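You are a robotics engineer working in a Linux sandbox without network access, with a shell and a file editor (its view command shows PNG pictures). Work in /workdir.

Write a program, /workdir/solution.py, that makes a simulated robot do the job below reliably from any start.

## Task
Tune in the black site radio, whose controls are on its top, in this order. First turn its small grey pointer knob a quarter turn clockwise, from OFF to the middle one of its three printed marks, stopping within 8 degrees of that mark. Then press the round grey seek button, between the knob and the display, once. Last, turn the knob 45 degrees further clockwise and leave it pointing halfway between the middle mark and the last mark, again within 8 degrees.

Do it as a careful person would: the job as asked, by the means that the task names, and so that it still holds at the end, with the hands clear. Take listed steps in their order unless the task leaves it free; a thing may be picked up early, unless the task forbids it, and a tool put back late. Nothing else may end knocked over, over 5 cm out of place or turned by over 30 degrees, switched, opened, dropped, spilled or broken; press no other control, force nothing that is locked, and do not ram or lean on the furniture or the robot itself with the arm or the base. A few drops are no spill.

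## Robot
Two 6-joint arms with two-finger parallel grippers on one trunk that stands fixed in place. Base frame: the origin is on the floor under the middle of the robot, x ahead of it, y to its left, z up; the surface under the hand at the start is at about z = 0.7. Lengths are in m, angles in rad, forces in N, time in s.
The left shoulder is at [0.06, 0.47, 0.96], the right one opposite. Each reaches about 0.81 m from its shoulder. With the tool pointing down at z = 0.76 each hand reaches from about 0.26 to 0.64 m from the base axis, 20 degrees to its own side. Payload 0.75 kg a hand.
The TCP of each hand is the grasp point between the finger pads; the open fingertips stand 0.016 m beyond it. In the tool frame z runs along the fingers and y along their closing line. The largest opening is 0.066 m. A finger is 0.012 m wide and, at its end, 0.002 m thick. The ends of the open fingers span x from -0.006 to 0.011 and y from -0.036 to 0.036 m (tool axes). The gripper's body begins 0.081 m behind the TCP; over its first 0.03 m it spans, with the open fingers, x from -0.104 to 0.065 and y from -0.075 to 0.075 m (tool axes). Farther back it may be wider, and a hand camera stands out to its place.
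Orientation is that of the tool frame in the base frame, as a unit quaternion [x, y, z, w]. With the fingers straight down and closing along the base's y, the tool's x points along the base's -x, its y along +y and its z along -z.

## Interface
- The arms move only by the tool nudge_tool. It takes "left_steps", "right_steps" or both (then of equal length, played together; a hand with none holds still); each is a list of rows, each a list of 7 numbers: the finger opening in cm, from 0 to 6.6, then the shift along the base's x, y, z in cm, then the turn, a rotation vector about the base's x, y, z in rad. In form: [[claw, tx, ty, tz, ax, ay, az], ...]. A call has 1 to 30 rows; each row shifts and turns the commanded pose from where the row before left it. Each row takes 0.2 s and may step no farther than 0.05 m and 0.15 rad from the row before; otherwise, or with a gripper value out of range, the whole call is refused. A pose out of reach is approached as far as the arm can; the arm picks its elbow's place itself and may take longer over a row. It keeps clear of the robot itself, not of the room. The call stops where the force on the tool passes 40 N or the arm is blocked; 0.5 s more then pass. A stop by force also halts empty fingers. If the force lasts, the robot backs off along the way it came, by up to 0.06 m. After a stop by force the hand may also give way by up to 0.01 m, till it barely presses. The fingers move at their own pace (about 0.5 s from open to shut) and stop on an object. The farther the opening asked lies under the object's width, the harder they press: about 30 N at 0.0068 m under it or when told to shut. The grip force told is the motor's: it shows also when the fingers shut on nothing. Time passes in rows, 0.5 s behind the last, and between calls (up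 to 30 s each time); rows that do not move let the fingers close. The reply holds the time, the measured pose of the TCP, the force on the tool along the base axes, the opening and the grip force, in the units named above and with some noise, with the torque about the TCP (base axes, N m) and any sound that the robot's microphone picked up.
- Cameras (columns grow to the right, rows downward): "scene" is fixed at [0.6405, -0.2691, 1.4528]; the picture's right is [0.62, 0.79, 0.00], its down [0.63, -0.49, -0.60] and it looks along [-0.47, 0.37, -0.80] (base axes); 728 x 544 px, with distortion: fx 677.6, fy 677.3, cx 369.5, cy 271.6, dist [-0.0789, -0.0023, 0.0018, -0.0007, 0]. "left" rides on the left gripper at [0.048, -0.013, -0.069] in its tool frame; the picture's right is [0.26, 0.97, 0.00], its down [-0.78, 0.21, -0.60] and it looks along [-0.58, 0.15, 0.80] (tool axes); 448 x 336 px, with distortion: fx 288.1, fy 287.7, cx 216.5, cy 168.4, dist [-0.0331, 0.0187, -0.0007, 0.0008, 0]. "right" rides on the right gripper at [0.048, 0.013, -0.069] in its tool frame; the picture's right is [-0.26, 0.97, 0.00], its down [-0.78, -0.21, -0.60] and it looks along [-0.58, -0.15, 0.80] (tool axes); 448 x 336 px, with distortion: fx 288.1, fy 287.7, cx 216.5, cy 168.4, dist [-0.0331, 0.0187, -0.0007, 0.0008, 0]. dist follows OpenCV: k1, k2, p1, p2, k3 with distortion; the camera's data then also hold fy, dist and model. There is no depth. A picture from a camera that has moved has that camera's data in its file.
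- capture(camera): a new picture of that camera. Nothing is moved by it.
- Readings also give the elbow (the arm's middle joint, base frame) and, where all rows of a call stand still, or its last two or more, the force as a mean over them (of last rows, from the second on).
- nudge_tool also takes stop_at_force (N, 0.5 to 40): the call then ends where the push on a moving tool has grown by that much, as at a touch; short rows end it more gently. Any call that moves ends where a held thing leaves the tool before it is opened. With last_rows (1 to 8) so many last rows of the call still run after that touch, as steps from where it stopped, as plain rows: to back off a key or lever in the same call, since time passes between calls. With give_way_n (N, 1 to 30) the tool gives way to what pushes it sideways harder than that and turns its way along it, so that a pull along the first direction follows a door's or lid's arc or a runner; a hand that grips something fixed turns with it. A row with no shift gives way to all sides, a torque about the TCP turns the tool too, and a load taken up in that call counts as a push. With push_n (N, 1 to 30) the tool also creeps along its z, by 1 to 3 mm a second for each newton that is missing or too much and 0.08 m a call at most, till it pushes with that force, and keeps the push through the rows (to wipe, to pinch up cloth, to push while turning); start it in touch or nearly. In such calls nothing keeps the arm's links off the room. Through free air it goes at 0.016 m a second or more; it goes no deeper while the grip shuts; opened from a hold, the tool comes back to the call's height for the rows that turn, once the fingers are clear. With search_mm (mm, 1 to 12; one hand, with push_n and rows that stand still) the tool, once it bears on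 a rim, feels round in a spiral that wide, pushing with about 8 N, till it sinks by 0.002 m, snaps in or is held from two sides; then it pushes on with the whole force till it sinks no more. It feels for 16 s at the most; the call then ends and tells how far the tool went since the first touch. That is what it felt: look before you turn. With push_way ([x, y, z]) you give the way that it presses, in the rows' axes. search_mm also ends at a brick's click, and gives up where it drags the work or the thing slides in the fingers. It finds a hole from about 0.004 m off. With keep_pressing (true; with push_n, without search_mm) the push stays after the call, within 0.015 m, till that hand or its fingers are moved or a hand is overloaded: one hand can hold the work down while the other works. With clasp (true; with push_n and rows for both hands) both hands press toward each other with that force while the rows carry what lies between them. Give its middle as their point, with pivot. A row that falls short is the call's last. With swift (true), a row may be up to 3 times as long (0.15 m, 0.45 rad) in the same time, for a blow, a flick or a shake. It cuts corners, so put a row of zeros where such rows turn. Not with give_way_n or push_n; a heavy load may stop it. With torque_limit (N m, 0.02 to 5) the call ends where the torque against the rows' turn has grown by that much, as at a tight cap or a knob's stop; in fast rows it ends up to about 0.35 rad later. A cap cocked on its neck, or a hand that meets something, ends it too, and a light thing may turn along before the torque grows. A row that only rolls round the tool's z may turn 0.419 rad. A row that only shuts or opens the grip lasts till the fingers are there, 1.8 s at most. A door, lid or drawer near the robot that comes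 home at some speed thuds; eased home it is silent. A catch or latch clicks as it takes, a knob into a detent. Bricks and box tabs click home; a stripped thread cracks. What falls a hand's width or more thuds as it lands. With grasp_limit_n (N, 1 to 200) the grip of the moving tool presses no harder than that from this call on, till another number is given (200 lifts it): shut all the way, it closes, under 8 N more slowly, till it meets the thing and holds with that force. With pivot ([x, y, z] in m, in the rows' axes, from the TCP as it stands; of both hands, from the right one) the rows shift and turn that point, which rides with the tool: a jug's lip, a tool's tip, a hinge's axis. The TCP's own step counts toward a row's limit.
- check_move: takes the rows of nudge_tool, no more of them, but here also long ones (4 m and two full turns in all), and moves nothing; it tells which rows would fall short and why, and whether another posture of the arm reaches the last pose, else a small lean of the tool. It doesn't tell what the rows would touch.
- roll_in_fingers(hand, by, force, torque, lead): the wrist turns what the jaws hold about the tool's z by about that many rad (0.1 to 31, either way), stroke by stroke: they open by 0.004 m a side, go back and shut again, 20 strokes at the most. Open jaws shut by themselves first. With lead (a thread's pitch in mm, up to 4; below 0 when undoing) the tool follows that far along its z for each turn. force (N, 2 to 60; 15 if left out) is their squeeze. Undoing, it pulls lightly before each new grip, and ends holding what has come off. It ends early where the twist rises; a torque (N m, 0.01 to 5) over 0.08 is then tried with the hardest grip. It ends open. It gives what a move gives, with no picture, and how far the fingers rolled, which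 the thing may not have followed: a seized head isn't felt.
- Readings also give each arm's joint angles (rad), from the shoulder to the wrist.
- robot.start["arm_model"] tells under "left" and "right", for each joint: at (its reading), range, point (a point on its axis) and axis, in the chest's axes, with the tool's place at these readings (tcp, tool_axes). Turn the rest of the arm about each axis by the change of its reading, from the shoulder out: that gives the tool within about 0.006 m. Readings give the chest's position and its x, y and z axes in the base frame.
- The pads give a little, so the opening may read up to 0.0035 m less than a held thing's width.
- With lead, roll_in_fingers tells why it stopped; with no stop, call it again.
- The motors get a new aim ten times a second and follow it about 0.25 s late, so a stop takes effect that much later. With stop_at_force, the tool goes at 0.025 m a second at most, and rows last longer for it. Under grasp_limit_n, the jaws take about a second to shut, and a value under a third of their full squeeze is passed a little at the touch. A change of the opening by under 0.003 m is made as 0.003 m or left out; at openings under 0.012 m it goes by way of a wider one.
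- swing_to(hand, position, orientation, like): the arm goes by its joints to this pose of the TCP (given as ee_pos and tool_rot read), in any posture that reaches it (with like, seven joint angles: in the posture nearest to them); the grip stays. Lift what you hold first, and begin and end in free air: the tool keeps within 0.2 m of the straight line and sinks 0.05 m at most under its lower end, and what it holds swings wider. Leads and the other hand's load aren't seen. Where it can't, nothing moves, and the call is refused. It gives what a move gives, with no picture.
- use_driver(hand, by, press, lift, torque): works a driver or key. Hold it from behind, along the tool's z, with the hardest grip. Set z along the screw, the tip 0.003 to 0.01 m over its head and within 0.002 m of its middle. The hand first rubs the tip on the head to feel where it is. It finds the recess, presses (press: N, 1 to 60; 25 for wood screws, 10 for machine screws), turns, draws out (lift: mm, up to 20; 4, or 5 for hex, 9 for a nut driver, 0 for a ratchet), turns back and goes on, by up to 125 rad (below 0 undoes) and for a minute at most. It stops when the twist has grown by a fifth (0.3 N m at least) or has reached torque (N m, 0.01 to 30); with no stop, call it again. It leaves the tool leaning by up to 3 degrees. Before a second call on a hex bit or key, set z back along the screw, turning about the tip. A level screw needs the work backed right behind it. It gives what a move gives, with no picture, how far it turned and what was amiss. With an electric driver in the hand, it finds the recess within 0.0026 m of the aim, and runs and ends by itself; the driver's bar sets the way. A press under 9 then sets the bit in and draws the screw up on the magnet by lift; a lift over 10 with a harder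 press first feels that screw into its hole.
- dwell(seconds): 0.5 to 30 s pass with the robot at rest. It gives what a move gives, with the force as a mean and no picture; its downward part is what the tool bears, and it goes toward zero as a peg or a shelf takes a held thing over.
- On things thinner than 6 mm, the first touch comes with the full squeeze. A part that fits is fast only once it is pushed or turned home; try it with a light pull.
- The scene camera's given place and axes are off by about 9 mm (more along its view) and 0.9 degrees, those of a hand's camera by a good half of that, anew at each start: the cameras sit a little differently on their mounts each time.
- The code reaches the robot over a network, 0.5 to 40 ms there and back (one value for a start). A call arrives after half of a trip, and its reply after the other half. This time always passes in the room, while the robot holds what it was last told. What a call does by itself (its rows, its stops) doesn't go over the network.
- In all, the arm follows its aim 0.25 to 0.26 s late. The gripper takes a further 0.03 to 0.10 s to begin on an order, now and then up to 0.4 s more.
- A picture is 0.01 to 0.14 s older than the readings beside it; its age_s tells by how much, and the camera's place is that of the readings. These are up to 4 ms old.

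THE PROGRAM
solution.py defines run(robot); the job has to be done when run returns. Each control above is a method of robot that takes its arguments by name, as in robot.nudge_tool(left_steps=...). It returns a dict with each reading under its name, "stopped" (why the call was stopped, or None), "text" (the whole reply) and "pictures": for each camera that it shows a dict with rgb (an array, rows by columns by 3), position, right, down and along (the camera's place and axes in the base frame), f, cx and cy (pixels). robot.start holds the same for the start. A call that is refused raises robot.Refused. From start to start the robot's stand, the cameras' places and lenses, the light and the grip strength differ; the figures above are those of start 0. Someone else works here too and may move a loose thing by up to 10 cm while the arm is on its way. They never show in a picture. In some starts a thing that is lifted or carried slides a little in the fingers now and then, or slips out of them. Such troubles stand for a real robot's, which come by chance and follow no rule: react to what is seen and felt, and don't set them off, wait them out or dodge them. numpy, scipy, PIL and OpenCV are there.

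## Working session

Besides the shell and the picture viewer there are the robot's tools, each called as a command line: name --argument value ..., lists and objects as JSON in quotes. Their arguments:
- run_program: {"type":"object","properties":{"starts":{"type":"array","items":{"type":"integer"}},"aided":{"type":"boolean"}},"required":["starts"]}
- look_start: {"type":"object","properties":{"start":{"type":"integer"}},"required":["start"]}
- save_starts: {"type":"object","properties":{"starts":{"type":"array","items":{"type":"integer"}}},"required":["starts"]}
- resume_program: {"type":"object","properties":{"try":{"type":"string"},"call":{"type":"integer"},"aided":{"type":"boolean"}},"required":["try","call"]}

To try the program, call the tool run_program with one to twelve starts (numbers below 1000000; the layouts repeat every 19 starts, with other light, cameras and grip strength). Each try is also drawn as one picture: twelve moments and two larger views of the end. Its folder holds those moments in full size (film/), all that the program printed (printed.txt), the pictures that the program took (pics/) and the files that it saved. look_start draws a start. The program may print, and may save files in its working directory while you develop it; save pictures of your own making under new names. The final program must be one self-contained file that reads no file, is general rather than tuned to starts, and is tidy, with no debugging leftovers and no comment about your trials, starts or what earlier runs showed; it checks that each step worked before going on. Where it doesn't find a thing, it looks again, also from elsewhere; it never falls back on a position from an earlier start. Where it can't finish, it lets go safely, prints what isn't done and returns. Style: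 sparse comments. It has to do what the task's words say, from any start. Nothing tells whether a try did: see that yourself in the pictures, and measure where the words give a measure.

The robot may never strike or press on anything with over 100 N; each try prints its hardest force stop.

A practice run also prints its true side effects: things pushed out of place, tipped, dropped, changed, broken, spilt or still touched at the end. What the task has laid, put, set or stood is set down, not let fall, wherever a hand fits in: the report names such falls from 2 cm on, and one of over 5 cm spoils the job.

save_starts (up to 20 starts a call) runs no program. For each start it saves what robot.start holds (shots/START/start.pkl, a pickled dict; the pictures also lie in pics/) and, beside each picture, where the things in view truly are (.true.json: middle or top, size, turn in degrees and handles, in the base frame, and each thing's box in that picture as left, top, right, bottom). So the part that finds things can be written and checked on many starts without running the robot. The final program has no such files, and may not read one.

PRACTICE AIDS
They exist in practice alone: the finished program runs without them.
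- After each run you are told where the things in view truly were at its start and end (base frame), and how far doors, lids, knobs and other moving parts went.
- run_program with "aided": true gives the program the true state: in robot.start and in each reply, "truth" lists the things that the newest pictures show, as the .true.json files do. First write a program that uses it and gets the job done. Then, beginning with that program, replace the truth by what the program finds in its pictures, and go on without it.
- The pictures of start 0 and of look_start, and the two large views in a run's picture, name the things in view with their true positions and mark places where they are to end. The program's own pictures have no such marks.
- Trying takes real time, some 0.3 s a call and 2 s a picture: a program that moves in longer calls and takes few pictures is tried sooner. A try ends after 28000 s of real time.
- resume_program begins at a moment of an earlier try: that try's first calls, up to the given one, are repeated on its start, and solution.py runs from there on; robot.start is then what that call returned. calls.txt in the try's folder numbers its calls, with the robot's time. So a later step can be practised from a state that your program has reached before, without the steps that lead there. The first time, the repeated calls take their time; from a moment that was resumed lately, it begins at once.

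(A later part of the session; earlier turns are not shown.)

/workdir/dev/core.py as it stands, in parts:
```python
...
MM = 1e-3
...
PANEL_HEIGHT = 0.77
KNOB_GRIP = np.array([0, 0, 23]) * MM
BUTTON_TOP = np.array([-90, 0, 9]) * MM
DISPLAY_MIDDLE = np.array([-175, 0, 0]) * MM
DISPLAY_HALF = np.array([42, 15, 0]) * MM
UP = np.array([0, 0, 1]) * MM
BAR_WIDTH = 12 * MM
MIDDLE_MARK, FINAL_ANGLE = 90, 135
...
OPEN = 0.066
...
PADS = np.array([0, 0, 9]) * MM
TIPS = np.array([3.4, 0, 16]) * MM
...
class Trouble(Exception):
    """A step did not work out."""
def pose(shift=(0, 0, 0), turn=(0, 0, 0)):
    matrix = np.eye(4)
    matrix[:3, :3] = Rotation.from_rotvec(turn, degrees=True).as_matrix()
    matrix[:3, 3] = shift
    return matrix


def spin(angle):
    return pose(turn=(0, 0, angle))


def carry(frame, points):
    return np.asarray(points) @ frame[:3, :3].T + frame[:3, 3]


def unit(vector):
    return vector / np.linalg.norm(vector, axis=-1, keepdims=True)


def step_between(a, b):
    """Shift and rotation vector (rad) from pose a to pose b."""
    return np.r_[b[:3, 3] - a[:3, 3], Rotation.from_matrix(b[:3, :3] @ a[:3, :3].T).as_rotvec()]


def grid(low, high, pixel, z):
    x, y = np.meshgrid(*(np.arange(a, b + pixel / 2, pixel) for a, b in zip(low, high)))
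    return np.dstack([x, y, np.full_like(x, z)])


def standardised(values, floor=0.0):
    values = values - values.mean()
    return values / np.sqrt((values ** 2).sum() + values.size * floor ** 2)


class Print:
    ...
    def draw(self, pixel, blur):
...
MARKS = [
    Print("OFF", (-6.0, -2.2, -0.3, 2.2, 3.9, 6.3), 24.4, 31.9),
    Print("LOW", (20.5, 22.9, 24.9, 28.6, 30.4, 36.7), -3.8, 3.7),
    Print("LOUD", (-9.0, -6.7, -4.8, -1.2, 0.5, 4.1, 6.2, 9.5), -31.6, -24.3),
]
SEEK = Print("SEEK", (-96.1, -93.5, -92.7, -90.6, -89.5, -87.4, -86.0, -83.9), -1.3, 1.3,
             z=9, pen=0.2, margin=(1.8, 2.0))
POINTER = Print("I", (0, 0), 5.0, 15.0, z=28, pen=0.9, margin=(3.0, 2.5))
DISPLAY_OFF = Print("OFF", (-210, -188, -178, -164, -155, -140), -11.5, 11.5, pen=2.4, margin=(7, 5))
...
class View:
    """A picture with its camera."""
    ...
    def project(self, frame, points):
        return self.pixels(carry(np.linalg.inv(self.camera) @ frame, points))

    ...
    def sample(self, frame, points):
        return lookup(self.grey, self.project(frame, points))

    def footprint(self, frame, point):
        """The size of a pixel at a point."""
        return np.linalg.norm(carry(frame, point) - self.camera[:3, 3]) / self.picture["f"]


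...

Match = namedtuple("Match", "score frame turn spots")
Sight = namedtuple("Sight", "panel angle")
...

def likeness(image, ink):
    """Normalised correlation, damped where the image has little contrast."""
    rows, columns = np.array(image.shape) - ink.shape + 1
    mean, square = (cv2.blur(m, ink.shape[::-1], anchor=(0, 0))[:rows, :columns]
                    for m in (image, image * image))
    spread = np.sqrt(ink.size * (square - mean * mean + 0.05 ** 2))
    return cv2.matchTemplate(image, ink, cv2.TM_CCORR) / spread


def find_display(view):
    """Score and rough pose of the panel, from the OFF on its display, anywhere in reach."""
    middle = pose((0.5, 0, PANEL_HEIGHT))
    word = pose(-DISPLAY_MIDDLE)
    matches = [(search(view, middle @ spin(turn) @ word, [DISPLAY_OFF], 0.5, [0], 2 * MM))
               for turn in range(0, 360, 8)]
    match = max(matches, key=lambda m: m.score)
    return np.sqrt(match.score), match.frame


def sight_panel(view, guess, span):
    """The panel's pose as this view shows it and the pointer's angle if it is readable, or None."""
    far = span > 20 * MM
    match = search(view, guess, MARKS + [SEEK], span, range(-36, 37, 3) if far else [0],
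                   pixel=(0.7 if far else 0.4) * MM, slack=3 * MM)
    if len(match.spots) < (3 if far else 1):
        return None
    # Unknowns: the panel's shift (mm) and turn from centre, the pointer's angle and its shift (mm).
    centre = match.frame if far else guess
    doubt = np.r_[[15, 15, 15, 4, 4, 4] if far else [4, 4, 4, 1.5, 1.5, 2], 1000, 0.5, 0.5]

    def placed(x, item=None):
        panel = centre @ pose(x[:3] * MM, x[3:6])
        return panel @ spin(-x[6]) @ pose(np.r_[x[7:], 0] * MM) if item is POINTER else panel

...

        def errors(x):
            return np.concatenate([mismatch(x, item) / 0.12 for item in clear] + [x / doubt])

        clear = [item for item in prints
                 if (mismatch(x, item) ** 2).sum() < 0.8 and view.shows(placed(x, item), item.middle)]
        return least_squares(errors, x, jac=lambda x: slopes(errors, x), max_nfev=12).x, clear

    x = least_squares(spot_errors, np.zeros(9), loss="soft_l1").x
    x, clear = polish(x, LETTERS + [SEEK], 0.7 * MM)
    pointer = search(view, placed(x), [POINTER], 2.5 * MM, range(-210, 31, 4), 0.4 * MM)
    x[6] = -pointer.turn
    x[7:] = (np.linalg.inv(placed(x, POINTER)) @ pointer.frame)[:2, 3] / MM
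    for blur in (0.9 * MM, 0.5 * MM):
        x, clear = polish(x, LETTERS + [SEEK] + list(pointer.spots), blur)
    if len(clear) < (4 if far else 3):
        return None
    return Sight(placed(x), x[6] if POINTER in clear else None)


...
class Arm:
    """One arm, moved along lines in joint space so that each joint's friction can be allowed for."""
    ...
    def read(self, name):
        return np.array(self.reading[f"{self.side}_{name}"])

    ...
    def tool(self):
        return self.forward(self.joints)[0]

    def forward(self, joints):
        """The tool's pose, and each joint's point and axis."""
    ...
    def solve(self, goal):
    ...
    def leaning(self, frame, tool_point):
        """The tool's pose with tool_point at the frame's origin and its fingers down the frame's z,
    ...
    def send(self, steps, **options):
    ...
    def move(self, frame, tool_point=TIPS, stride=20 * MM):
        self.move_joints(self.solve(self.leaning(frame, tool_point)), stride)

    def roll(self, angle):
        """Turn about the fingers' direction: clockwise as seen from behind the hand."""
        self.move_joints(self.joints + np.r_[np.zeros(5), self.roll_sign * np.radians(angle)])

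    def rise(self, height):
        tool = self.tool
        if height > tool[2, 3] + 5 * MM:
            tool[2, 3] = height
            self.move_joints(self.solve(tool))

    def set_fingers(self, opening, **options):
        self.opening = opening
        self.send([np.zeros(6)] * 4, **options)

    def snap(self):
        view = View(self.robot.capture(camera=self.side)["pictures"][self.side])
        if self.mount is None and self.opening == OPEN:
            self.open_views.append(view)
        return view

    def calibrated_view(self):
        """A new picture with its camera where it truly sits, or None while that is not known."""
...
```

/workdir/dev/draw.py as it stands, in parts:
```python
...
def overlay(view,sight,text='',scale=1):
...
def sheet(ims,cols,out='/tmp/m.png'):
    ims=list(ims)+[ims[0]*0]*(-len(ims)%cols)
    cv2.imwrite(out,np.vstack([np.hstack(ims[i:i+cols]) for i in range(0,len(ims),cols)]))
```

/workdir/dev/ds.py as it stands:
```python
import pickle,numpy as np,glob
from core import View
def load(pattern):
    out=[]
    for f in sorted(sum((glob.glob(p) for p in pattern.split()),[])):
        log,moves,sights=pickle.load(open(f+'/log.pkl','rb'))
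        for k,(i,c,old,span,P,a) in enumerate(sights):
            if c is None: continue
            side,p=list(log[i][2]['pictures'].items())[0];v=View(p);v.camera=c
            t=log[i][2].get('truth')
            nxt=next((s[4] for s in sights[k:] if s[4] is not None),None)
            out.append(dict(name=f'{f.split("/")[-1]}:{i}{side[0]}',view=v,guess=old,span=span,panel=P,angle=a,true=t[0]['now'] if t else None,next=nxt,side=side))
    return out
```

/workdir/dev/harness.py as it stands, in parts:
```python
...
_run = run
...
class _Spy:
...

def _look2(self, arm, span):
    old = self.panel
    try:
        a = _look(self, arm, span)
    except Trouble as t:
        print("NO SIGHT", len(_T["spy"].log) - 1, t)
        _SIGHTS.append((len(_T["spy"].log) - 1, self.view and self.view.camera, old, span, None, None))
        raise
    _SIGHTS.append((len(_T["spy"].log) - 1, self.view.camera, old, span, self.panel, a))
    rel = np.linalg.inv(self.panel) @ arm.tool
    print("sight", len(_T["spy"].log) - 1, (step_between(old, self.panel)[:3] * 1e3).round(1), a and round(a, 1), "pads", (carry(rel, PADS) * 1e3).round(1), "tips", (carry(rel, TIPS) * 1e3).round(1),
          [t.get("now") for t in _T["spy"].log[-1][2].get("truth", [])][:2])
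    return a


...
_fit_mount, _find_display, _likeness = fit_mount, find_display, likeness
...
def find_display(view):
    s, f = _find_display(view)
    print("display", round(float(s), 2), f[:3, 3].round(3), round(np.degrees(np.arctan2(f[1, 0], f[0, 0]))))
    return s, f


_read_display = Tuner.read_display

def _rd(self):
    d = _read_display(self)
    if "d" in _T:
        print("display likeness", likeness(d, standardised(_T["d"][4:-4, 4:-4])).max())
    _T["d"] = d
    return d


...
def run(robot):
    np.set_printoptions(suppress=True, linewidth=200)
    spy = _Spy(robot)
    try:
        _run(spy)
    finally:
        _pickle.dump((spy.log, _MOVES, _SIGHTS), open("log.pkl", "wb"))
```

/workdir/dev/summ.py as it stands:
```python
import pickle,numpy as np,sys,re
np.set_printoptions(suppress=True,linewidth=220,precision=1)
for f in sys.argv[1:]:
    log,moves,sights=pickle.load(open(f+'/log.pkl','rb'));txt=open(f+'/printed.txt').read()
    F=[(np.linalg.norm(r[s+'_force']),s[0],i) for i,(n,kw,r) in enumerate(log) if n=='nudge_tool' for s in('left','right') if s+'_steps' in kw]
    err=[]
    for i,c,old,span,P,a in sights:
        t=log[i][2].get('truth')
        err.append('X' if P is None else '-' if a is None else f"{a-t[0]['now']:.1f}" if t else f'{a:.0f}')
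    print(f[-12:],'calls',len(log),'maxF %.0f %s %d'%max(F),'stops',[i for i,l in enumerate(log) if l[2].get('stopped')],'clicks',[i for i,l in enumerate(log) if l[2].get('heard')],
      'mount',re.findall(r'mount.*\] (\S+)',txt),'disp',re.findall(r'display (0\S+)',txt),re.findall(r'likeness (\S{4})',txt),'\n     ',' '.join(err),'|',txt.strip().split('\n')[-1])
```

```bash
cd /workdir/dev; python - <<'E'
s=open('core.py').read()
a=s.index('Match = namedtuple'); b=s.index('def likeness')
s=s[:a]+'''Match = namedtuple("Match", "score frame spots")
Sight = namedtuple("Sight", "panel angle")


def variants(frame, turns, heights=(0,)):
    return [frame @ pose((0, 0, height * MM), (0, 0, turn)) for turn in turns for height in heights]


def search(view, frames, prints, span, pixel, slack=0.0):
    """The best match of the prints within span of any of the frames; each may be off its place by slack."""
    pad, give = round(span / pixel), round(slack / pixel)
    patterns = []
    for item in prints:
        points, ink = item.draw(pixel, 0.8 * max(pixel, view.footprint(frames[0], item.middle)))
        low, high = points[0, 0, :2] - pad * pixel, points[-1, -1, :2] + pad * pixel
        patterns.append((grid(low, high, pixel, item.z), ink))

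    def scored(frame):
        maps = [likeness(view.sample(frame, points), ink) for points, ink in patterns]
        total = sum(cv2.dilate(np.maximum(m, 0) ** 2, np.ones((2 * give + 1,) * 2)) for m in maps)
        return total.max(), np.unravel_index(total.argmax(), total.shape), frame, maps

    score, (row, column), frame, maps = max(map(scored, frames), key=lambda result: result[0])
    spots = {}
    for item, scores in zip(prints, maps):
        top, left = max(row - give, 0), max(column - give, 0)
        _, peak, _, (x, y) = cv2.minMaxLoc(scores[top:row + give + 1, left:column + give + 1])
        if peak > 0.55:
            shift = np.array([left + x - pad, top + y - pad, 0]) * pixel
            spots[item] = view.project(frame, item.middle + shift)
    return Match(np.sqrt(score), frame @ pose(np.array([column - pad, row - pad, 0]) * pixel), spots)


'''+s[b:]
a=s.index('def find_display'); b=s.index('    def placed(x, item=None)')
s=s[:a]+'''def find_display(view):
    """The best match of the display's OFF anywhere in reach; its frame is a rough pose of the panel."""
    frames = variants(pose((0.5, 0, PANEL_HEIGHT)), range(0, 360, 8))
    return search(view, [frame @ pose(-DISPLAY_MIDDLE) for frame in frames], [DISPLAY_OFF], 0.5, 2 * MM)


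def sight_panel(view, guess, wide):
    """The panel's pose as this view shows it and the pointer's angle if it is readable, or None."""
    words = MARKS + [SEEK]
    if wide:
        frames = variants(guess, range(-35, 36, 5), (-14, 0, 14))
        guess = search(view, frames, words, 140 * MM, 0.8 * MM, slack=5 * MM).frame
    match = search(view, variants(guess, (-3, 0, 3), (-7, 0, 7)), words, 20 * MM, 0.45 * MM, slack=4 * MM)
    if len(match.spots) < (2 if wide else 1):
        return None
    # Unknowns: the panel's shift (mm) and turn from the guess, the pointer's angle and its shift (mm).
    doubt = np.r_[[15, 15, 15, 4, 4, 4] if wide else [6, 6, 6, 2, 2, 2], 1000, 0.5, 0.5]

'''+s[b:]
s=s.replace("panel = centre @ pose(x[:3] * MM, x[3:6])","panel = guess @ pose(x[:3] * MM, x[3:6])")
s=s.replace('''    x = least_squares(spot_errors, np.zeros(9), loss="soft_l1").x
''','''    x = np.r_[carry(np.linalg.inv(guess), match.frame[:3, 3]) / MM, np.zeros(6)]
    x = least_squares(spot_errors, x, loss="soft_l1").x
''')
s=s.replace('''    pointer = search(view, placed(x), [POINTER], 2.5 * MM, range(-210, 31, 4), 0.4 * MM)
    x[6] = -pointer.turn
''','''    pointer = search(view, variants(placed(x), range(-210, 31, 4)), [POINTER], 2.5 * MM, 0.4 * MM)
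    x[6] = (heading(placed(x), pointer.frame[:3, 1]) + 90) % 360 - 90
''')
s=s.replace("if len(clear) < (4 if far else 3):","if len(clear) < (5 if wide else 3):")
s=s.replace('''def step_between(a, b):''','''def heading(frame, direction):
    """Degrees clockwise from the frame's y to a direction, as seen from above."""
    x, y, _ = frame[:3, :3].T @ direction
    return np.degrees(np.arctan2(x, y))


def levelled(panel):
    return pose((*panel[:2, 3], PANEL_HEIGHT), (0, 0, -heading(np.eye(4), panel[:3, 1])))


def step_between(a, b):''')
open('core.py','w').write(s)
E
cat > t9.py <<'E'
import ds,core,numpy as np,sys,time
from core import *
from multiprocessing import Pool
np.set_printoptions(suppress=True,linewidth=220,precision=1)
cv2.setNumThreads(1)
D=ds.load(sys.argv[1])
def f(k):
    d=D[k];wide=d['span'] is True or d['span']>.1;t=time.time()
    s=sight_panel(d['view'],levelled(d['guess']) if wide else d['guess'],wide)
    if s is None: return d['name'],wide,None,None,time.time()-t
    return d['name'],wide,step_between(d['next'],s.panel)*[1e3,1e3,1e3,57,57,57],None if s.angle is None else s.angle-(d['true'] if d['true'] is not None else d['angle'] or 0),time.time()-t
with Pool(4) as p: R=p.map(f,range(len(D)))
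for n,w,e,a,t in R:
    if e is None or a is None or abs(a)>1.8 or np.abs(e).max()>2: print(n,w,e,a and round(a,1),round(t,1))
print(len(R),np.mean([r[4] for r in R if r[1]]),np.mean([r[4] for r in R if not r[1]]))
E
nproc; OMP_NUM_THREADS=1 OPENBLAS_NUM_THREADS=1 python t9.py '../runs/00[56]_*'
python - <<'E'
import pickle,glob,numpy as np
for f in sorted(glob.glob('../runs/006_*')):
    log=pickle.load(open(f+'/log.pkl','rb'))[0];last=None;o=[]
    for i,(n,kw,r) in enumerate(log):
        c=[t['centre'] for t in r.get('truth',[]) if t['name']=='radio volume knob']
        if c:
            if last is not None and c[0]!=last: o.append((i,list(kw)[0][0],r['right_width'],((np.array(c[0])-last)*1e3).round()[:2].tolist()))
            last=c[0]
    print(f,o)
E
```

```text
2
006_start4:28l False [-10.6  -3.9   1.8  -1.5   1.2  -0.5] 0.7 0.5
006_start4:32l False [-10.6  -4.4   0.7  -1.5   0.9  -0.5] 0.4 0.4
006_start4:36l False [-10.8  -3.8   0.7  -1.4   0.7  -0.5] 0.1 0.5
006_start4:40l False [-10.3  -4.3   0.5  -1.5   0.5  -0.5] -0.9 0.4
006_start5:26l True [-0.9  4.   2.3  0.9 -0.4 -0.3] 0.1 3.9
006_start7:28l True [-0.2 -3.2  4.5 -0.5 -0.2 -0.4] 0.5 3.6
006_start7:30l True [ 2.6 -2.9  8.2 -0.4 -0.4 -0.1] -0.2 3.4
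006_start7:32l True [-3.3 -3.3  3.2 -0.4  0.1 -0.7] 0.5 3.6
006_start8:26l True [-0.  -0.8 -4.6  0.3  0.2  0.3] -0.1 3.9
006_start8:28l True [-0.3 -0.1 -8.2  0.6  0.3  0.2] -0.8 3.6
006_start8:30l True [ 0.8 -1.6 -2.7  0.1 -0.1  0.7] -0.2 2.5
155 3.6737618524520124 0.6749157423668719
../runs/006_start3 [(19, 'r', 0.0109, [3.0, 2.0]), (48, 'r', 0.0109, [1.0, 0.0])]
../runs/006_start4 [(19, 'r', 0.0114, [-2.0, -1.0])]
../runs/006_start5 [(19, 'r', 0.013, [4.0, 3.0])]
../runs/006_start6 [(19, 'r', 0.011, [-2.0, -1.0])]
../runs/006_start7 [(21, 'r', 0.0117, [-1.0, 0.0])]
../runs/006_start8 [(19, 'r', 0.0129, [2.0, 1.0])]
```

```bash
cd /workdir/dev; cat > job.py <<'E'


# ---------------------------------------------------------------- the job

# A vantage is a place over the panel and the side, clockwise from OFF, that the hand's camera is on.
# These sides keep the hand's long end away from whatever stands behind the radio.
VANTAGE = {"right": (np.array([60, -30, 90]) * MM, 90), "left": (np.array([-205, -30, 90]) * MM, 270)}
VANTAGE_SHIFTS = np.array([(0, 0, 0), (-45, 10, 0), (45, 10, 0), (0, -70, 10),
                           (-100, -30, 10), (100, -30, 10)]) * MM
WAITING = {"right": pose((0.33, -0.25, 0.92), (0, 0, 180)), "left": pose((0.33, 0.27, 0.92))}
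LOOKOUTS = {"right": [(0.42, -0.22, 0.92), (0.38, -0.08, 0.92)], "left": [(0.42, 0.22, 0.92), (0.38, 0.08, 0.92)]}
CLOSE_ENOUGH = 3.5
ATTEMPTS = 4


class Tuner:
    """The right hand works the knob and the left one the button; the idle hand waits aside."""

    def __init__(self, robot):
        self.robot = robot
        self.right, self.left = Arm(robot, "right"), Arm(robot, "left")
        self.panel = self.view = None

    def at(self, point, side):
        return self.panel @ pose(point) @ spin(-side)

    def search_views(self):
        """Sets of pictures to seek the radio in, the later ones from further places."""
        yield [View(picture) for picture in self.robot.start["pictures"].values()]
        yield [View(self.robot.capture(camera="scene")["pictures"]["scene"])]
        for arm in (self.right, self.left):
            for place in LOOKOUTS[arm.side]:
                lookout = WAITING[arm.side].copy()
                lookout[:3, 3] = place
                arm.move(lookout)
                view = arm.snap()
                arm.move(WAITING[arm.side])
                yield [view]

    def find_radio(self):
        # Pictures against different backgrounds make the fingers' outline stand out.
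        for arm in (self.left, self.right):
            for place in (pose(WAITING[arm.side][:3, 3], (0, 0, 90)), WAITING[arm.side]):
                arm.move(place)
                arm.snap()
        for views in self.search_views():
            best = max(map(find_display, views), key=lambda match: match.score)
            if best.score > 0.62:
                self.panel = best.frame
                return
        raise Trouble("the radio is not to be seen")

    def look(self, arm, wide=False):
        """Renew the panel's pose; return the pointer's angle, or None if it is not readable."""
        self.view = arm.calibrated_view()
        sight = self.view and sight_panel(self.view, levelled(self.panel) if wide else self.panel, wide)
        if not sight:
            raise Trouble(f"the {arm.side} camera does not find the radio's controls")
        self.panel = sight.panel
        return sight.angle

    def survey(self, arm):
        """Look at the whole panel, from other places too if need be; return the pointer's angle."""
        point, side = VANTAGE[arm.side]
        for shift in VANTAGE_SHIFTS:
            try:
                arm.move(self.at(point + shift, side))
                angle = self.look(arm, wide=True)
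                if angle is None:
                    raise Trouble(f"the {arm.side} camera cannot read the knob")
                return angle
            except Trouble as caught:
                trouble = caught
        raise trouble

    def approach(self, arm, tool_point, point, side):
        """Bring a point of the tool down to a point over the panel, looking after each move."""
        for height in (40, 12):
            arm.move(self.at(point + height * UP, side), tool_point, stride=12 * MM)
            self.look(arm)
        for slack in np.arange(1.5, 4.1, 0.5) * MM:
            arm.move(self.at(point, side), tool_point, stride=8 * MM)
            self.look(arm)
            miss = carry(np.linalg.inv(self.panel) @ arm.tool, tool_point) - point
            if np.all(np.abs(miss) < slack * np.array([1, 1, 1.5])):
                return
        raise Trouble(f"the {arm.side} hand does not come to rest where it should")

    def back_off(self, arm):
        """Let go and rise; fingers that hold nothing open only once they are up."""
        if arm.opening != OPEN and arm.read("width") > 4 * MM:
            arm.set_fingers(OPEN)
        if self.panel is not None:
            arm.rise(self.panel[2, 3] + 78 * MM)
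        if arm.opening != OPEN:
            arm.set_fingers(OPEN)

    def twist(self, arm, angle, target):
        self.approach(arm, PADS, KNOB_GRIP, angle)
        arm.set_fingers(0, grasp_limit_n=15)
        if abs(arm.read("width") - BAR_WIDTH) > 5 * MM:
            raise Trouble("the fingers did not close on the knob's bar")
        # The bar lines up with the pads, which face a quarter turn back from the pointer.
        angle = heading(self.panel, arm.tool[:3, 1]) - 90
        arm.roll((target - angle + 180) % 360 - 180)

    def turn_knob(self, target):
        arm, trouble = self.right, "it did not follow the fingers"
        angle = self.survey(arm)
        for _ in range(ATTEMPTS):
            try:
                self.twist(arm, angle, target)
            except Trouble as caught:
                trouble = caught
            self.back_off(arm)
            angle = self.survey(arm)
            if abs(angle - target) < CLOSE_ENOUGH:
                arm.move(WAITING[arm.side])
                return
        raise Trouble(f"the knob stands at {angle:.0f} degrees instead of {target}: {trouble}")

    def read_display(self, arm):
        self.survey(arm)
        points = grid((DISPLAY_MIDDLE - DISPLAY_HALF)[:2], (DISPLAY_MIDDLE + DISPLAY_HALF)[:2], MM, 0)
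        return cv2.GaussianBlur(self.view.sample(self.panel, points), (0, 0), 1.0)

    def poke(self, arm):
        """One stroke that only goes down, aimed below the button since the soft arm gives way."""
        side = VANTAGE[arm.side][1]
        self.approach(arm, TIPS, BUTTON_TOP + 16 * UP, side)
        arm.set_fingers(0)
        arm.move(self.at(BUTTON_TOP - 12 * UP, side), stride=4 * MM)
        for _ in range(3):
            if arm.clicks or arm.read("force")[2] > 16:
                break
            arm.send([np.r_[-3 * UP, 0, 0, 0], np.zeros(6)])

    def press_seek(self):
        arm, trouble = self.left, "the button did not click and the display did not change"
        before = standardised(self.read_display(arm)[4:-4, 4:-4])
        for _ in range(ATTEMPTS):
            arm.clicks = 0
            try:
                self.poke(arm)
            except Trouble as caught:
                trouble = caught
            self.back_off(arm)
            changed = likeness(self.read_display(arm), before).max() < 0.75
            if changed or arm.clicks:
                arm.move(WAITING[arm.side])
                return
        raise Trouble(trouble)

    def give_up(self):
        for arm in (self.right, self.left):
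            try:
                self.back_off(arm)
                arm.move(WAITING[arm.side])
            except (Trouble, self.robot.Refused) as trouble:
                print(f"The {arm.side} hand may not be clear: {trouble}.")


def run(robot):
    tuner = Tuner(robot)
    steps = [("find the radio", tuner.find_radio),
             ("turn the knob to the middle mark", lambda: tuner.turn_knob(MIDDLE_MARK)),
             ("press the seek button", tuner.press_seek),
             ("turn the knob on by 45 degrees", lambda: tuner.turn_knob(FINAL_ANGLE))]
    for done, (_, step) in enumerate(steps):
        try:
            step()
        except (Trouble, robot.Refused) as trouble:
            tuner.give_up()
            print(f"Stopped: {trouble}. Not done: {'; '.join(name for name, _ in steps[done:])}.")
            return
    print("The radio is tuned in.")
E
python - <<'E'
s=open('harness.py').read()
s=s.replace('def _look2(self, arm, span):\n    old = self.panel','def _look2(self, arm, wide=False):\n    old, span = self.panel, wide')
s=s.replace('''    s, f = _find_display(view)
''','''    m = _find_display(view)
    s, f = m[:2]
''').replace("    return s, f\n","    return m\n")
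s=s.replace("def _rd(self):\n    d = _read_display(self)","def _rd(self, arm):\n    d = _read_display(self, arm)")
open('harness.py','w').write(s)
E
cat core.py job.py > full.py; cat > t10.py <<'E'
import pickle,numpy as np
from full import *
np.set_printoptions(suppress=True,linewidth=220,precision=1)
for a in (0,45,90,135):
    up=spin(-a)@pose(turn=180*unit(np.array([1,1,0])));print(a,heading(np.eye(4),up[:3,1])-90)
class Rb: start=pickle.load(open('../shots/0/start.pkl','rb'))
T=Tuner(Rb)
def setq(a,q):
    a.reading=dict(a.reading);j=np.zeros(7);j[a.JOINTS]=q;a.reading[a.side+'_joint angles']=j
for x,y in((.45,-.09),(.5,-.09),(.5,-.04)):
    T.panel=pose((x,y,.77),(0,0,-90))
    for a,pt,tp,side in((T.right,KNOB_GRIP,PADS,0),(T.right,KNOB_GRIP,PADS,90),(T.right,KNOB_GRIP,PADS,135),(T.left,BUTTON_TOP,TIPS,270)):
        g=a.leaning(T.at(pt,side),tp);lean=np.degrees(np.arccos(-g[2,2]));q=a.solve(g);setq(a,q);g[2,3]=.77+.078;q0=a.solve(g)
        o=[]
        for goal in (WAITING[a.side],T.at(*VANTAGE[a.side])):
            q1=a.solve(a.leaning(goal,TIPS));low=9;over=-9
            for s in np.linspace(0,1,60):
                t=np.linalg.inv(T.panel)@a.forward(q0+s*(q1-q0))[0]
                for p in carry(t,[(0,.036,.016),(0,-.036,.016)]):
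                    if p[1]<-.075 and p[1]>-.115 or .08<p[0]<.115: low=min(low,p[2])
                for p in carry(t,[(-.108,.035,-.134),(-.108,-.035,-.134),(0,.075,-.134),(0,-.075,-.134)]):
                    over=max(over,min(p[1]-.1,p[2]-.23))
            o+=[round(low*1e3-48),round(over*1e3)]
        print(x,y,a.side,side,'lean',round(lean),'elbow',round(np.degrees(q[2])),'rail clearance / overhang intrusion',o)
E
python t10.py
```

```text
0 0.0
45 45.0
90 90.0
135 -225.0/workdir/dev/t10.py:13: RuntimeWarning: invalid value encountered in arccos
  g=a.leaning(T.at(pt,side),tp);lean=np.degrees(np.arccos(-g[2,2]));q=a.solve(g);setq(a,q);g[2,3]=.77+.078;q0=a.solve(g)
Traceback (most recent call last):
  File "/workdir/dev/t10.py", line 24, in <module>
    print(x,y,a.side,side,'lean',round(lean),'elbow',round(np.degrees(q[2])),'rail clearance / overhang intrusion',o)
                                 ~~~~~^^^^^^
ValueError: cannot convert float NaN to integer
```

```bash
cd /workdir/dev; sed -i 's/np.arccos(-g\[2,2\])/np.arccos(min(1,-g[2,2]))/' t10.py; python t10.py
```

```text
0 0.0
45 45.0
90 90.0
135 -225.0
0.45 -0.09 right 0 lean 0 elbow 62 rail clearance / overhang intrusion [60, -91, 8952, -51]
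0.45 -0.09 right 90 lean 0 elbow 62 rail clearance / overhang intrusion [69, -25, 8952, -25]
0.45 -0.09 right 135 lean 0 elbow 62 rail clearance / overhang intrusion [71, -8, 8952, -12]
0.45 -0.09 left 270 lean 14 elbow 55 rail clearance / overhang intrusion [81, -49, 8952, -48]
0.5 -0.09 right 0 lean 5 elbow 55 rail clearance / overhang intrusion [64, -109, 8952, -53]
0.5 -0.09 right 90 lean 5 elbow 55 rail clearance / overhang intrusion [55, -35, 8952, -35]
0.5 -0.09 right 135 lean 5 elbow 55 rail clearance / overhang intrusion [60, -10, 8952, -10]
0.5 -0.09 left 270 lean 23 elbow 55 rail clearance / overhang intrusion [58, -67, 8952, -55]
0.5 -0.04 right 0 lean 15 elbow 55 rail clearance / overhang intrusion [45, -122, 8952, -57]
0.5 -0.04 right 90 lean 15 elbow 55 rail clearance / overhang intrusion [55, -53, 8952, -53]
0.5 -0.04 right 135 lean 15 elbow 55 rail clearance / overhang intrusion [60, -28, 8952, -28]
0.5 -0.04 left 270 lean 13 elbow 55 rail clearance / overhang intrusion [58, -50, 8952, -49]
```

```bash
cd /workdir/dev; sed -i 's/self.panel\[2, 3\] + 78 \* MM/self.panel[2, 3] + 66 * MM/' job.py; cat core.py job.py harness.py > ../solution.py; python - <<'E'
s=open('harness.py').read()
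s=s.replace('''    spy = _Spy(robot)
    try:
        _run(spy)
    finally:
''','''    import contextlib, io
    spy, out = _Spy(robot), io.StringIO()
    try:
        with contextlib.redirect_stdout(out):
            _run(spy)
    finally:
        open("trace.txt", "w").write(out.getvalue())
        print(out.getvalue().strip().split("\\n")[-1])
''')
open('harness.py','w').write(s)
s=open('summ.py').read().replace("printed.txt","trace.txt")
open('summ.py','w').write(s)
E
cat core.py job.py harness.py > ../solution.py
```

```text
(no output)
```

run_program --starts '[4,7,9,10,11,12,13,14,15,16,17,18]' --aided true

```text
start 4: the program ran to its end; ended at 130 s after 63 calls; force stops 0; side effects: none; picture: runs/007_start4/film.png
truly, at the start (base frame, m): radio volume knob middle [0.5, -0.09, 0.782], turned to 0.0 degrees (shut 0.0, open 180.0); radio seek button middle [0.5, 0.0, 0.775], slid to -0.0 (shut 0.0, open 0.004); site radio middle [0.5, 0.0, 0.759], turned -90.0 degrees
truly, at the end (base frame, m): radio volume knob middle [0.499, -0.091, 0.782], turned to 135.5 degrees (shut 0.0, open 180.0); radio seek button middle [0.499, -0.001, 0.775], slid to -0.0 (shut 0.0, open 0.004); site radio middle [0.499, -0.001, 0.759], turned -90.0 degrees; tool battery middle [0.452, 0.565, 0.773], turned -155.0 degrees; battery charger middle [0.45, 0.57, 0.728], turned -155.0 degrees
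truly, parts that move: radio volume knob turns from 0 (shut) to 180 (open) degrees: 0 at the start, 0 to 135.5 on the way, 135.5 at the end; radio seek button slides from 0 (shut) to 4 (open) mm: -0 at the start, -0 to 4 on the way, -0 at the end
The radio is tuned in.

start 7: the program ran to its end; ended at 126 s after 59 calls; force stops 0; side effects: none; picture: runs/007_start7/film.png
truly, at the start (base frame, m): radio volume knob middle [0.5, -0.09, 0.782], turned to 0.0 degrees (shut 0.0, open 180.0); radio seek button middle [0.5, 0.0, 0.775], slid to -0.0 (shut 0.0, open 0.004); site radio middle [0.5, 0.0, 0.759], turned -90.0 degrees
truly, at the end (base frame, m): radio volume knob middle [0.5, -0.09, 0.782], turned to 135.1 degrees (shut 0.0, open 180.0); radio seek button middle [0.5, 0.0, 0.775], slid to -0.0 (shut 0.0, open 0.004); site radio middle [0.5, 0.0, 0.759], turned -90.0 degrees; tool battery middle [0.452, 0.565, 0.773], turned -155.0 degrees; battery charger middle [0.45, 0.57, 0.728], turned -155.0 degrees
truly, parts that move: radio volume knob turns from 0 (shut) to 180 (open) degrees: 0 at the start, 0 to 135.1 on the way, 135.1 at the end; radio seek button slides from 0 (shut) to 4 (open) mm: -0 at the start, -0 to 4 on the way, -0 at the end
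The radio is tuned in.

start 9: the program ran to its end; ended at 119 s after 55 calls; force stops 0; side effects: none; picture: runs/007_start9/film.png
truly, at the start (base frame, m): radio volume knob middle [0.45, -0.09, 0.782], turned to 0.0 degrees (shut 0.0, open 180.0); radio seek button middle [0.45, 0.0, 0.775], slid to -0.0 (shut 0.0, open 0.004); site radio middle [0.45, 0.0, 0.759], turned -90.0 degrees
truly, at the end (base frame, m): radio volume knob middle [0.45, -0.091, 0.782], turned to 134.6 degrees (shut 0.0, open 180.0); radio seek button middle [0.45, -0.001, 0.775], slid to -0.0 (shut 0.0, open 0.004); site radio middle [0.45, -0.001, 0.759], turned -90.0 degrees; tool battery middle [0.402, 0.565, 0.773], turned -155.0 degrees; battery charger middle [0.4, 0.57, 0.728], turned -155.0 degrees
truly, parts that move: radio volume knob turns from 0 (shut) to 180 (open) degrees: 0 at the start, 0 to 134.6 on the way, 134.6 at the end; radio seek button slides from 0 (shut) to 4 (open) mm: -0 at the start, -0 to 4 on the way, -0 at the end
The radio is tuned in.

start 10: the program ran to its end; ended at 126 s after 59 calls; force stops 0; side effects: none; picture: runs/007_start10/film.png
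truly, at the start (base frame, m): radio volume knob middle [0.5, -0.09, 0.782], turned to 0.0 degrees (shut 0.0, open 180.0); radio seek button middle [0.5, 0.0, 0.775], slid to -0.0 (shut 0.0, open 0.004); site radio middle [0.5, 0.0, 0.759], turned -90.0 degrees
truly, at the end (base frame, m): radio volume knob middle [0.501, -0.089, 0.782], turned to 134.7 degrees (shut 0.0, open 180.0); radio seek button middle [0.501, 0.001, 0.775], slid to -0.0 (shut 0.0, open 0.004); site radio middle [0.501, 0.001, 0.759], turned -90.0 degrees; tool battery middle [0.452, 0.565, 0.773], turned -155.0 degrees; battery charger middle [0.45, 0.57, 0.728], turned -155.0 degrees
truly, parts that move: radio volume knob turns from 0 (shut) to 180 (open) degrees: 0 at the start, 0 to 134.7 on the way, 134.7 at the end; radio seek button slides from 0 (shut) to 4 (open) mm: -0 at the start, -0 to 4 on the way, -0 at the end
The radio is tuned in.

start 11: the program ran to its end; ended at 128 s after 61 calls; force stops 0; side effects: none; picture: runs/007_start11/film.png
truly, at the start (base frame, m): radio volume knob middle [0.5, -0.04, 0.782], turned to 0.0 degrees (shut 0.0, open 180.0); radio seek button middle [0.5, 0.05, 0.775], slid to -0.0 (shut 0.0, open 0.004); site radio middle [0.5, 0.05, 0.759], turned -90.0 degrees
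truly, at the end (base frame, m): radio volume knob middle [0.501, -0.04, 0.782], turned to 134.3 degrees (shut 0.0, open 180.0); radio seek button middle [0.501, 0.05, 0.775], slid to -0.0 (shut 0.0, open 0.004); site radio middle [0.501, 0.05, 0.759], turned -90.0 degrees
truly, parts that move: radio volume knob turns from 0 (shut) to 180 (open) degrees: 0 at the start, 0 to 134.3 on the way, 134.3 at the end; radio seek button slides from 0 (shut) to 4 (open) mm: -0 at the start, -0 to 4 on the way, -0 at the end
The radio is tuned in.

start 12: the program ran to its end; ended at 127 s after 59 calls; force stops 0; side effects: none; picture: runs/007_start12/film.png
truly, at the start (base frame, m): radio volume knob middle [0.5, -0.04, 0.782], turned to 0.0 degrees (shut 0.0, open 180.0); radio seek button middle [0.5, 0.05, 0.775], slid to -0.0 (shut 0.0, open 0.004); site radio middle [0.5, 0.05, 0.759], turned -90.0 degrees
truly, at the end (base frame, m): radio volume knob middle [0.5, -0.04, 0.782], turned to 134.3 degrees (shut 0.0, open 180.0); radio seek button middle [0.5, 0.05, 0.775], slid to -0.0 (shut 0.0, open 0.004); site radio middle [0.5, 0.05, 0.759], turned -90.0 degrees; battery charger middle [0.45, 0.62, 0.728], turned -155.0 degrees
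truly, parts that move: radio volume knob turns from 0 (shut) to 180 (open) degrees: 0 at the start, 0 to 134.3 on the way, 134.3 at the end; radio seek button slides from 0 (shut) to 4 (open) mm: -0 at the start, -0 to 4 on the way, -0 at the end
The radio is tuned in.

start 13: the program ran to its end; ended at 127 s after 57 calls; force stops 0; side effects: none; picture: runs/007_start13/film.png
truly, at the start (base frame, m): radio volume knob middle [0.5, -0.04, 0.782], turned to 0.0 degrees (shut 0.0, open 180.0); radio seek button middle [0.5, 0.05, 0.775], slid to -0.0 (shut 0.0, open 0.004); site radio middle [0.5, 0.05, 0.759], turned -90.0 degrees
truly, at the end (base frame, m): radio volume knob middle [0.497, -0.042, 0.782], turned to 134.3 degrees (shut 0.0, open 180.0); radio seek button middle [0.498, 0.048, 0.775], slid to -0.0 (shut 0.0, open 0.004); site radio middle [0.498, 0.048, 0.759], turned -91.0 degrees; tool battery middle [0.452, 0.615, 0.773], turned -155.0 degrees; battery charger middle [0.45, 0.62, 0.728], turned -155.0 degrees
truly, parts that move: radio volume knob turns from 0 (shut) to 180 (open) degrees: 0 at the start, 0 to 134.3 on the way, 134.3 at the end; radio seek button slides from 0 (shut) to 4 (open) mm: -0 at the start, -0 to 4 on the way, -0 at the end
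The radio is tuned in.

start 14: the program ran to its end; ended at 131 s after 59 calls; force stops 0; side effects: none; picture: runs/007_start14/film.png
truly, at the start (base frame, m): radio volume knob middle [0.5, -0.04, 0.782], turned to 0.0 degrees (shut 0.0, open 180.0); radio seek button middle [0.5, 0.05, 0.775], slid to -0.0 (shut 0.0, open 0.004); site radio middle [0.5, 0.05, 0.759], turned -90.0 degrees
truly, at the end (base frame, m): radio volume knob middle [0.503, -0.039, 0.782], turned to 134.3 degrees (shut 0.0, open 180.0); radio seek button middle [0.502, 0.051, 0.775], slid to -0.0 (shut 0.0, open 0.004); site radio middle [0.502, 0.051, 0.759], turned -89.0 degrees
truly, parts that move: radio volume knob turns from 0 (shut) to 180 (open) degrees: 0 at the start, 0 to 134.3 on the way, 134.3 at the end; radio seek button slides from 0 (shut) to 4 (open) mm: -0 at the start, -0 to 4 on the way, -0 at the end
The radio is tuned in.

start 15: the program ran to its end; ended at 123 s after 53 calls; force stops 0; side effects: none; picture: runs/007_start15/film.png
truly, at the start (base frame, m): radio volume knob middle [0.5, -0.04, 0.782], turned to 0.0 degrees (shut 0.0, open 180.0); radio seek button middle [0.5, 0.05, 0.775], slid to -0.0 (shut 0.0, open 0.004); site radio middle [0.5, 0.05, 0.759], turned -90.0 degrees
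truly, at the end (base frame, m): radio volume knob middle [0.5, -0.04, 0.782], turned to 134.3 degrees (shut 0.0, open 180.0); radio seek button middle [0.5, 0.05, 0.775], slid to -0.0 (shut 0.0, open 0.004); site radio middle [0.5, 0.05, 0.759], turned -90.0 degrees
truly, parts that move: radio volume knob turns from 0 (shut) to 180 (open) degrees: 0 at the start, 0 to 134.3 on the way, 134.3 at the end; radio seek button slides from 0 (shut) to 4 (open) mm: -0 at the start, -0 to 4 on the way, -0 at the end
The radio is tuned in.

start 16: the program ran to its end; ended at 126 s after 57 calls; force stops 0; side effects: none; picture: runs/007_start16/film.png
truly, at the start (base frame, m): radio volume knob middle [0.5, -0.04, 0.782], turned to 0.0 degrees (shut 0.0, open 180.0); radio seek button middle [0.5, 0.05, 0.775], slid to -0.0 (shut 0.0, open 0.004); site radio middle [0.5, 0.05, 0.759], turned -90.0 degrees
truly, at the end (base frame, m): radio volume knob middle [0.5, -0.04, 0.782], turned to 133.8 degrees (shut 0.0, open 180.0); radio seek button middle [0.5, 0.05, 0.775], slid to -0.0 (shut 0.0, open 0.004); site radio middle [0.5, 0.05, 0.759], turned -90.0 degrees
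truly, parts that move: radio volume knob turns from 0 (shut) to 180 (open) degrees: 0 at the start, 0 to 133.8 on the way, 133.8 at the end; radio seek button slides from 0 (shut) to 4 (open) mm: -0 at the start, -0 to 4 on the way, -0 at the end
The radio is tuned in.

start 17: the program ran to its end; ended at 129 s after 59 calls; force stops 0; side effects: none; picture: runs/007_start17/film.png
truly, at the start (base frame, m): radio volume knob middle [0.5, -0.04, 0.782], turned to 0.0 degrees (shut 0.0, open 180.0); radio seek button middle [0.5, 0.05, 0.775], slid to -0.0 (shut 0.0, open 0.004); site radio middle [0.5, 0.05, 0.759], turned -90.0 degrees
truly, at the end (base frame, m): radio volume knob middle [0.5, -0.04, 0.782], turned to 133.9 degrees (shut 0.0, open 180.0); radio seek button middle [0.5, 0.05, 0.775], slid to -0.0 (shut 0.0, open 0.004); site radio middle [0.5, 0.05, 0.759], turned -90.0 degrees; tool battery middle [0.452, 0.615, 0.773], turned -155.0 degrees; battery charger middle [0.45, 0.62, 0.728], turned -155.0 degrees
truly, parts that move: radio volume knob turns from 0 (shut) to 180 (open) degrees: 0 at the start, 0 to 133.9 on the way, 133.9 at the end; radio seek button slides from 0 (shut) to 4 (open) mm: -0 at the start, -0 to 4 on the way, -0 at the end
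The radio is tuned in.

start 18: the program ran to its end; ended at 125 s after 55 calls; force stops 0; side effects: none; picture: runs/007_start18/film.png
truly, at the start (base frame, m): radio volume knob middle [0.5, -0.04, 0.782], turned to 0.0 degrees (shut 0.0, open 180.0); radio seek button middle [0.5, 0.05, 0.775], slid to -0.0 (shut 0.0, open 0.004); site radio middle [0.5, 0.05, 0.759], turned -90.0 degrees
truly, at the end (base frame, m): radio volume knob middle [0.5, -0.041, 0.782], turned to 134.2 degrees (shut 0.0, open 180.0); radio seek button middle [0.5, 0.049, 0.775], slid to -0.0 (shut 0.0, open 0.004); site radio middle [0.5, 0.049, 0.759], turned -90.0 degrees; tool battery middle [0.452, 0.615, 0.773], turned -155.0 degrees; battery charger middle [0.45, 0.62, 0.728], turned -155.0 degrees
truly, parts that move: radio volume knob turns from 0 (shut) to 180 (open) degrees: 0 at the start, 0 to 134.2 on the way, 134.2 at the end; radio seek button slides from 0 (shut) to 4 (open) mm: -0 at the start, -0 to 4 on the way, -0 at the end
The radio is tuned in.
```

```bash
cd /workdir/dev; python summ.py ../runs/007_start*; python - <<'E'
import pickle,glob,numpy as np,cv2,draw
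from core import *
ims=[]
for f in sorted(glob.glob('../runs/007_*')):
    log,m,s=pickle.load(open(f+'/log.pkl','rb'))
    i,c,old,sp,P,a=s[-1];v=View(log[i][2]['pictures']['right']);v.camera=c
    ims.append(draw.overlay(v,Sight(P,a),f[-11:]))
    print(f[-8:],sorted({t['now'] for l in log for t in l[2].get('truth',[]) if t['name'].endswith('knob')}),[r['left_force'][2] for n,k,r in log if r.get('heard') and 'left_steps' in k])
draw.sheet(ims,4)
E
```

```text
/007_start10 calls 60 maxF 28 r 9 stops [] clicks [20, 37] mount ['0.91', '0.82'] disp ['0.85', '0.49', '0.84'] ['0.57'] 
      0.8 -0.7 -0.1 0.1 0.1 1.0 -1.3 1.0 -0.0 -0.0 0.2 0.8 0.7 0.7 0.8 0.9 1.1 -0.9 | The radio is tuned in.
/007_start11 calls 62 maxF 37 r 20 stops [] clicks [20, 39] mount ['0.87', '0.85'] disp ['0.7', '0.48', '0.85'] ['0.58'] 
      -0.2 -0.1 1.3 1.3 2.3 0.3 -0.4 0.4 0.4 -0.3 0.1 -0.3 -0.3 0.6 1.9 1.5 0.5 0.9 -1.3 | The radio is tuned in.
/007_start12 calls 60 maxF 29 l 32 stops [] clicks [20, 35] mount ['0.88', '0.84'] disp ['0.75', '0.49', '0.84'] ['0.58'] 
      1.0 -0.6 -0.3 0.6 0.6 0.3 0.2 -0.1 0.5 -0.4 -0.0 0.5 1.0 1.3 0.8 0.4 0.6 -0.5 | The radio is tuned in.
/007_start13 calls 58 maxF 29 r 17 stops [] clicks [20, 37] mount ['0.93', '0.78'] disp ['0.83', '0.54', '0.9'] ['0.57'] 
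      0.8 -0.9 -0.1 0.1 0.1 0.6 1.3 0.8 0.4 0.3 0.6 0.6 0.6 1.2 1.2 1.0 -0.7 | The radio is tuned in.
/007_start14 calls 60 maxF 27 r 43 stops [20] clicks [20, 37] mount ['0.88', '0.84'] disp ['0.79', '0.5', '0.81'] ['0.57'] 
      1.0 -0.8 -0.2 -0.4 0.3 0.9 X -0.3 0.4 -0.2 -0.2 -0.9 0.4 1.4 1.1 0.8 0.9 -0.3 | The radio is tuned in.
/007_start15 calls 54 maxF 27 r 47 stops [] clicks [18, 33] mount ['0.86', '0.83'] disp ['0.7', '0.54', '0.87'] ['0.58'] 
      1.5 -1.0 0.0 0.3 0.7 -0.2 0.2 0.2 -0.2 -0.8 0.7 1.7 0.9 0.8 -0.8 | The radio is tuned in.
/007_start16 calls 58 maxF 26 r 21 stops [] clicks [18, 35] mount ['0.89', '0.82'] disp ['0.82', '0.49', '0.79'] ['0.57'] 
      0.7 -0.6 -0.3 0.1 0.6 -0.4 -0.2 0.0 0.5 0.8 0.1 1.1 1.7 0.7 0.7 1.0 -0.8 | The radio is tuned in.
/007_start17 calls 60 maxF 29 r 25 stops [] clicks [22, 37] mount ['0.86', '0.88'] disp ['0.77', '0.49', '0.85'] ['0.57'] 
      1.7 -0.3 2.8 2.5 1.9 2.4 0.5 -0.1 -0.0 0.5 0.2 X -0.5 0.4 0.9 0.6 0.5 -0.7 | The radio is tuned in.
/007_start18 calls 56 maxF 30 r 15 stops [] clicks [20, 35] mount ['0.83', '0.81'] disp ['0.79', '0.49', '0.87'] ['0.57'] 
      1.1 -0.6 -0.1 0.1 0.3 0.4 -0.2 0.3 0.2 0.2 0.4 1.2 0.8 1.0 1.0 -0.7 | The radio is tuned in.
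s/007_start4 calls 64 maxF 31 r 19 stops [] clicks [22, 43] mount ['0.87', '0.85'] disp ['0.69', '0.5', '0.87'] ['0.59'] 
      1.1 -0.6 -0.2 0.2 0.4 -0.2 0.3 -0.1 -0.3 0.3 -0.6 0.0 0.3 -0.2 0.6 0.7 0.5 0.7 1.0 -0.7 | The radio is tuned in.
s/007_start7 calls 60 maxF 36 r 20 stops [] clicks [20, 37] mount ['0.82', '0.78'] disp ['0.86', '0.48', '0.8'] ['0.56'] 
      1.5 -0.8 -0.4 1.0 -0.3 0.5 -0.2 -0.0 -0.3 -0.4 -0.4 0.1 0.8 0.9 0.8 0.8 0.9 -0.6 | The radio is tuned in.
s/007_start9 calls 56 maxF 28 l 32 stops [] clicks [18, 33] mount ['0.85', '0.77'] disp ['0.72', '0.5', '0.89'] ['0.58'] 
      1.2 -0.6 -0.6 -0.2 0.4 -0.0 0.2 -0.1 -0.2 -0.1 0.4 0.9 1.0 1.0 1.0 -0.8 | The radio is tuned in.
_start10 [0.0, 1.2, 90.0, 90.1, 90.8, 134.7] [11.0]
_start11 [0.0, 0.7, 90.5, 90.9, 91.0, 134.2, 134.3] [10.4]
_start12 [0.0, 0.1, 90.2, 90.7, 90.8, 91.5, 134.1, 134.3] [14.9]
_start13 [0.0, 1.1, 90.5, 90.9, 134.3] [11.7]
_start14 [0.0, 89.1, 89.2, 134.3] [10.4]
_start15 [0.0, 1.1, 90.6, 90.8, 90.9, 134.3] [13.4]
_start16 [0.0, 0.4, 90.8, 90.9, 91.0, 133.7, 133.8] [11.9]
_start17 [0.0, 1.6, 90.4, 90.8, 90.9, 133.9] [14.2]
_start18 [0.0, 2.7, 90.4, 90.5, 91.3, 134.2] [13.4]
7_start4 [0.0, 1.1, 90.0, 90.7, 135.5] [11.9]
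7_start7 [0.0, 1.5, 90.3, 91.4, 135.1] [8.1]
7_start9 [0.0, 0.9, 90.3, 91.0, 134.6] [13.1]
```

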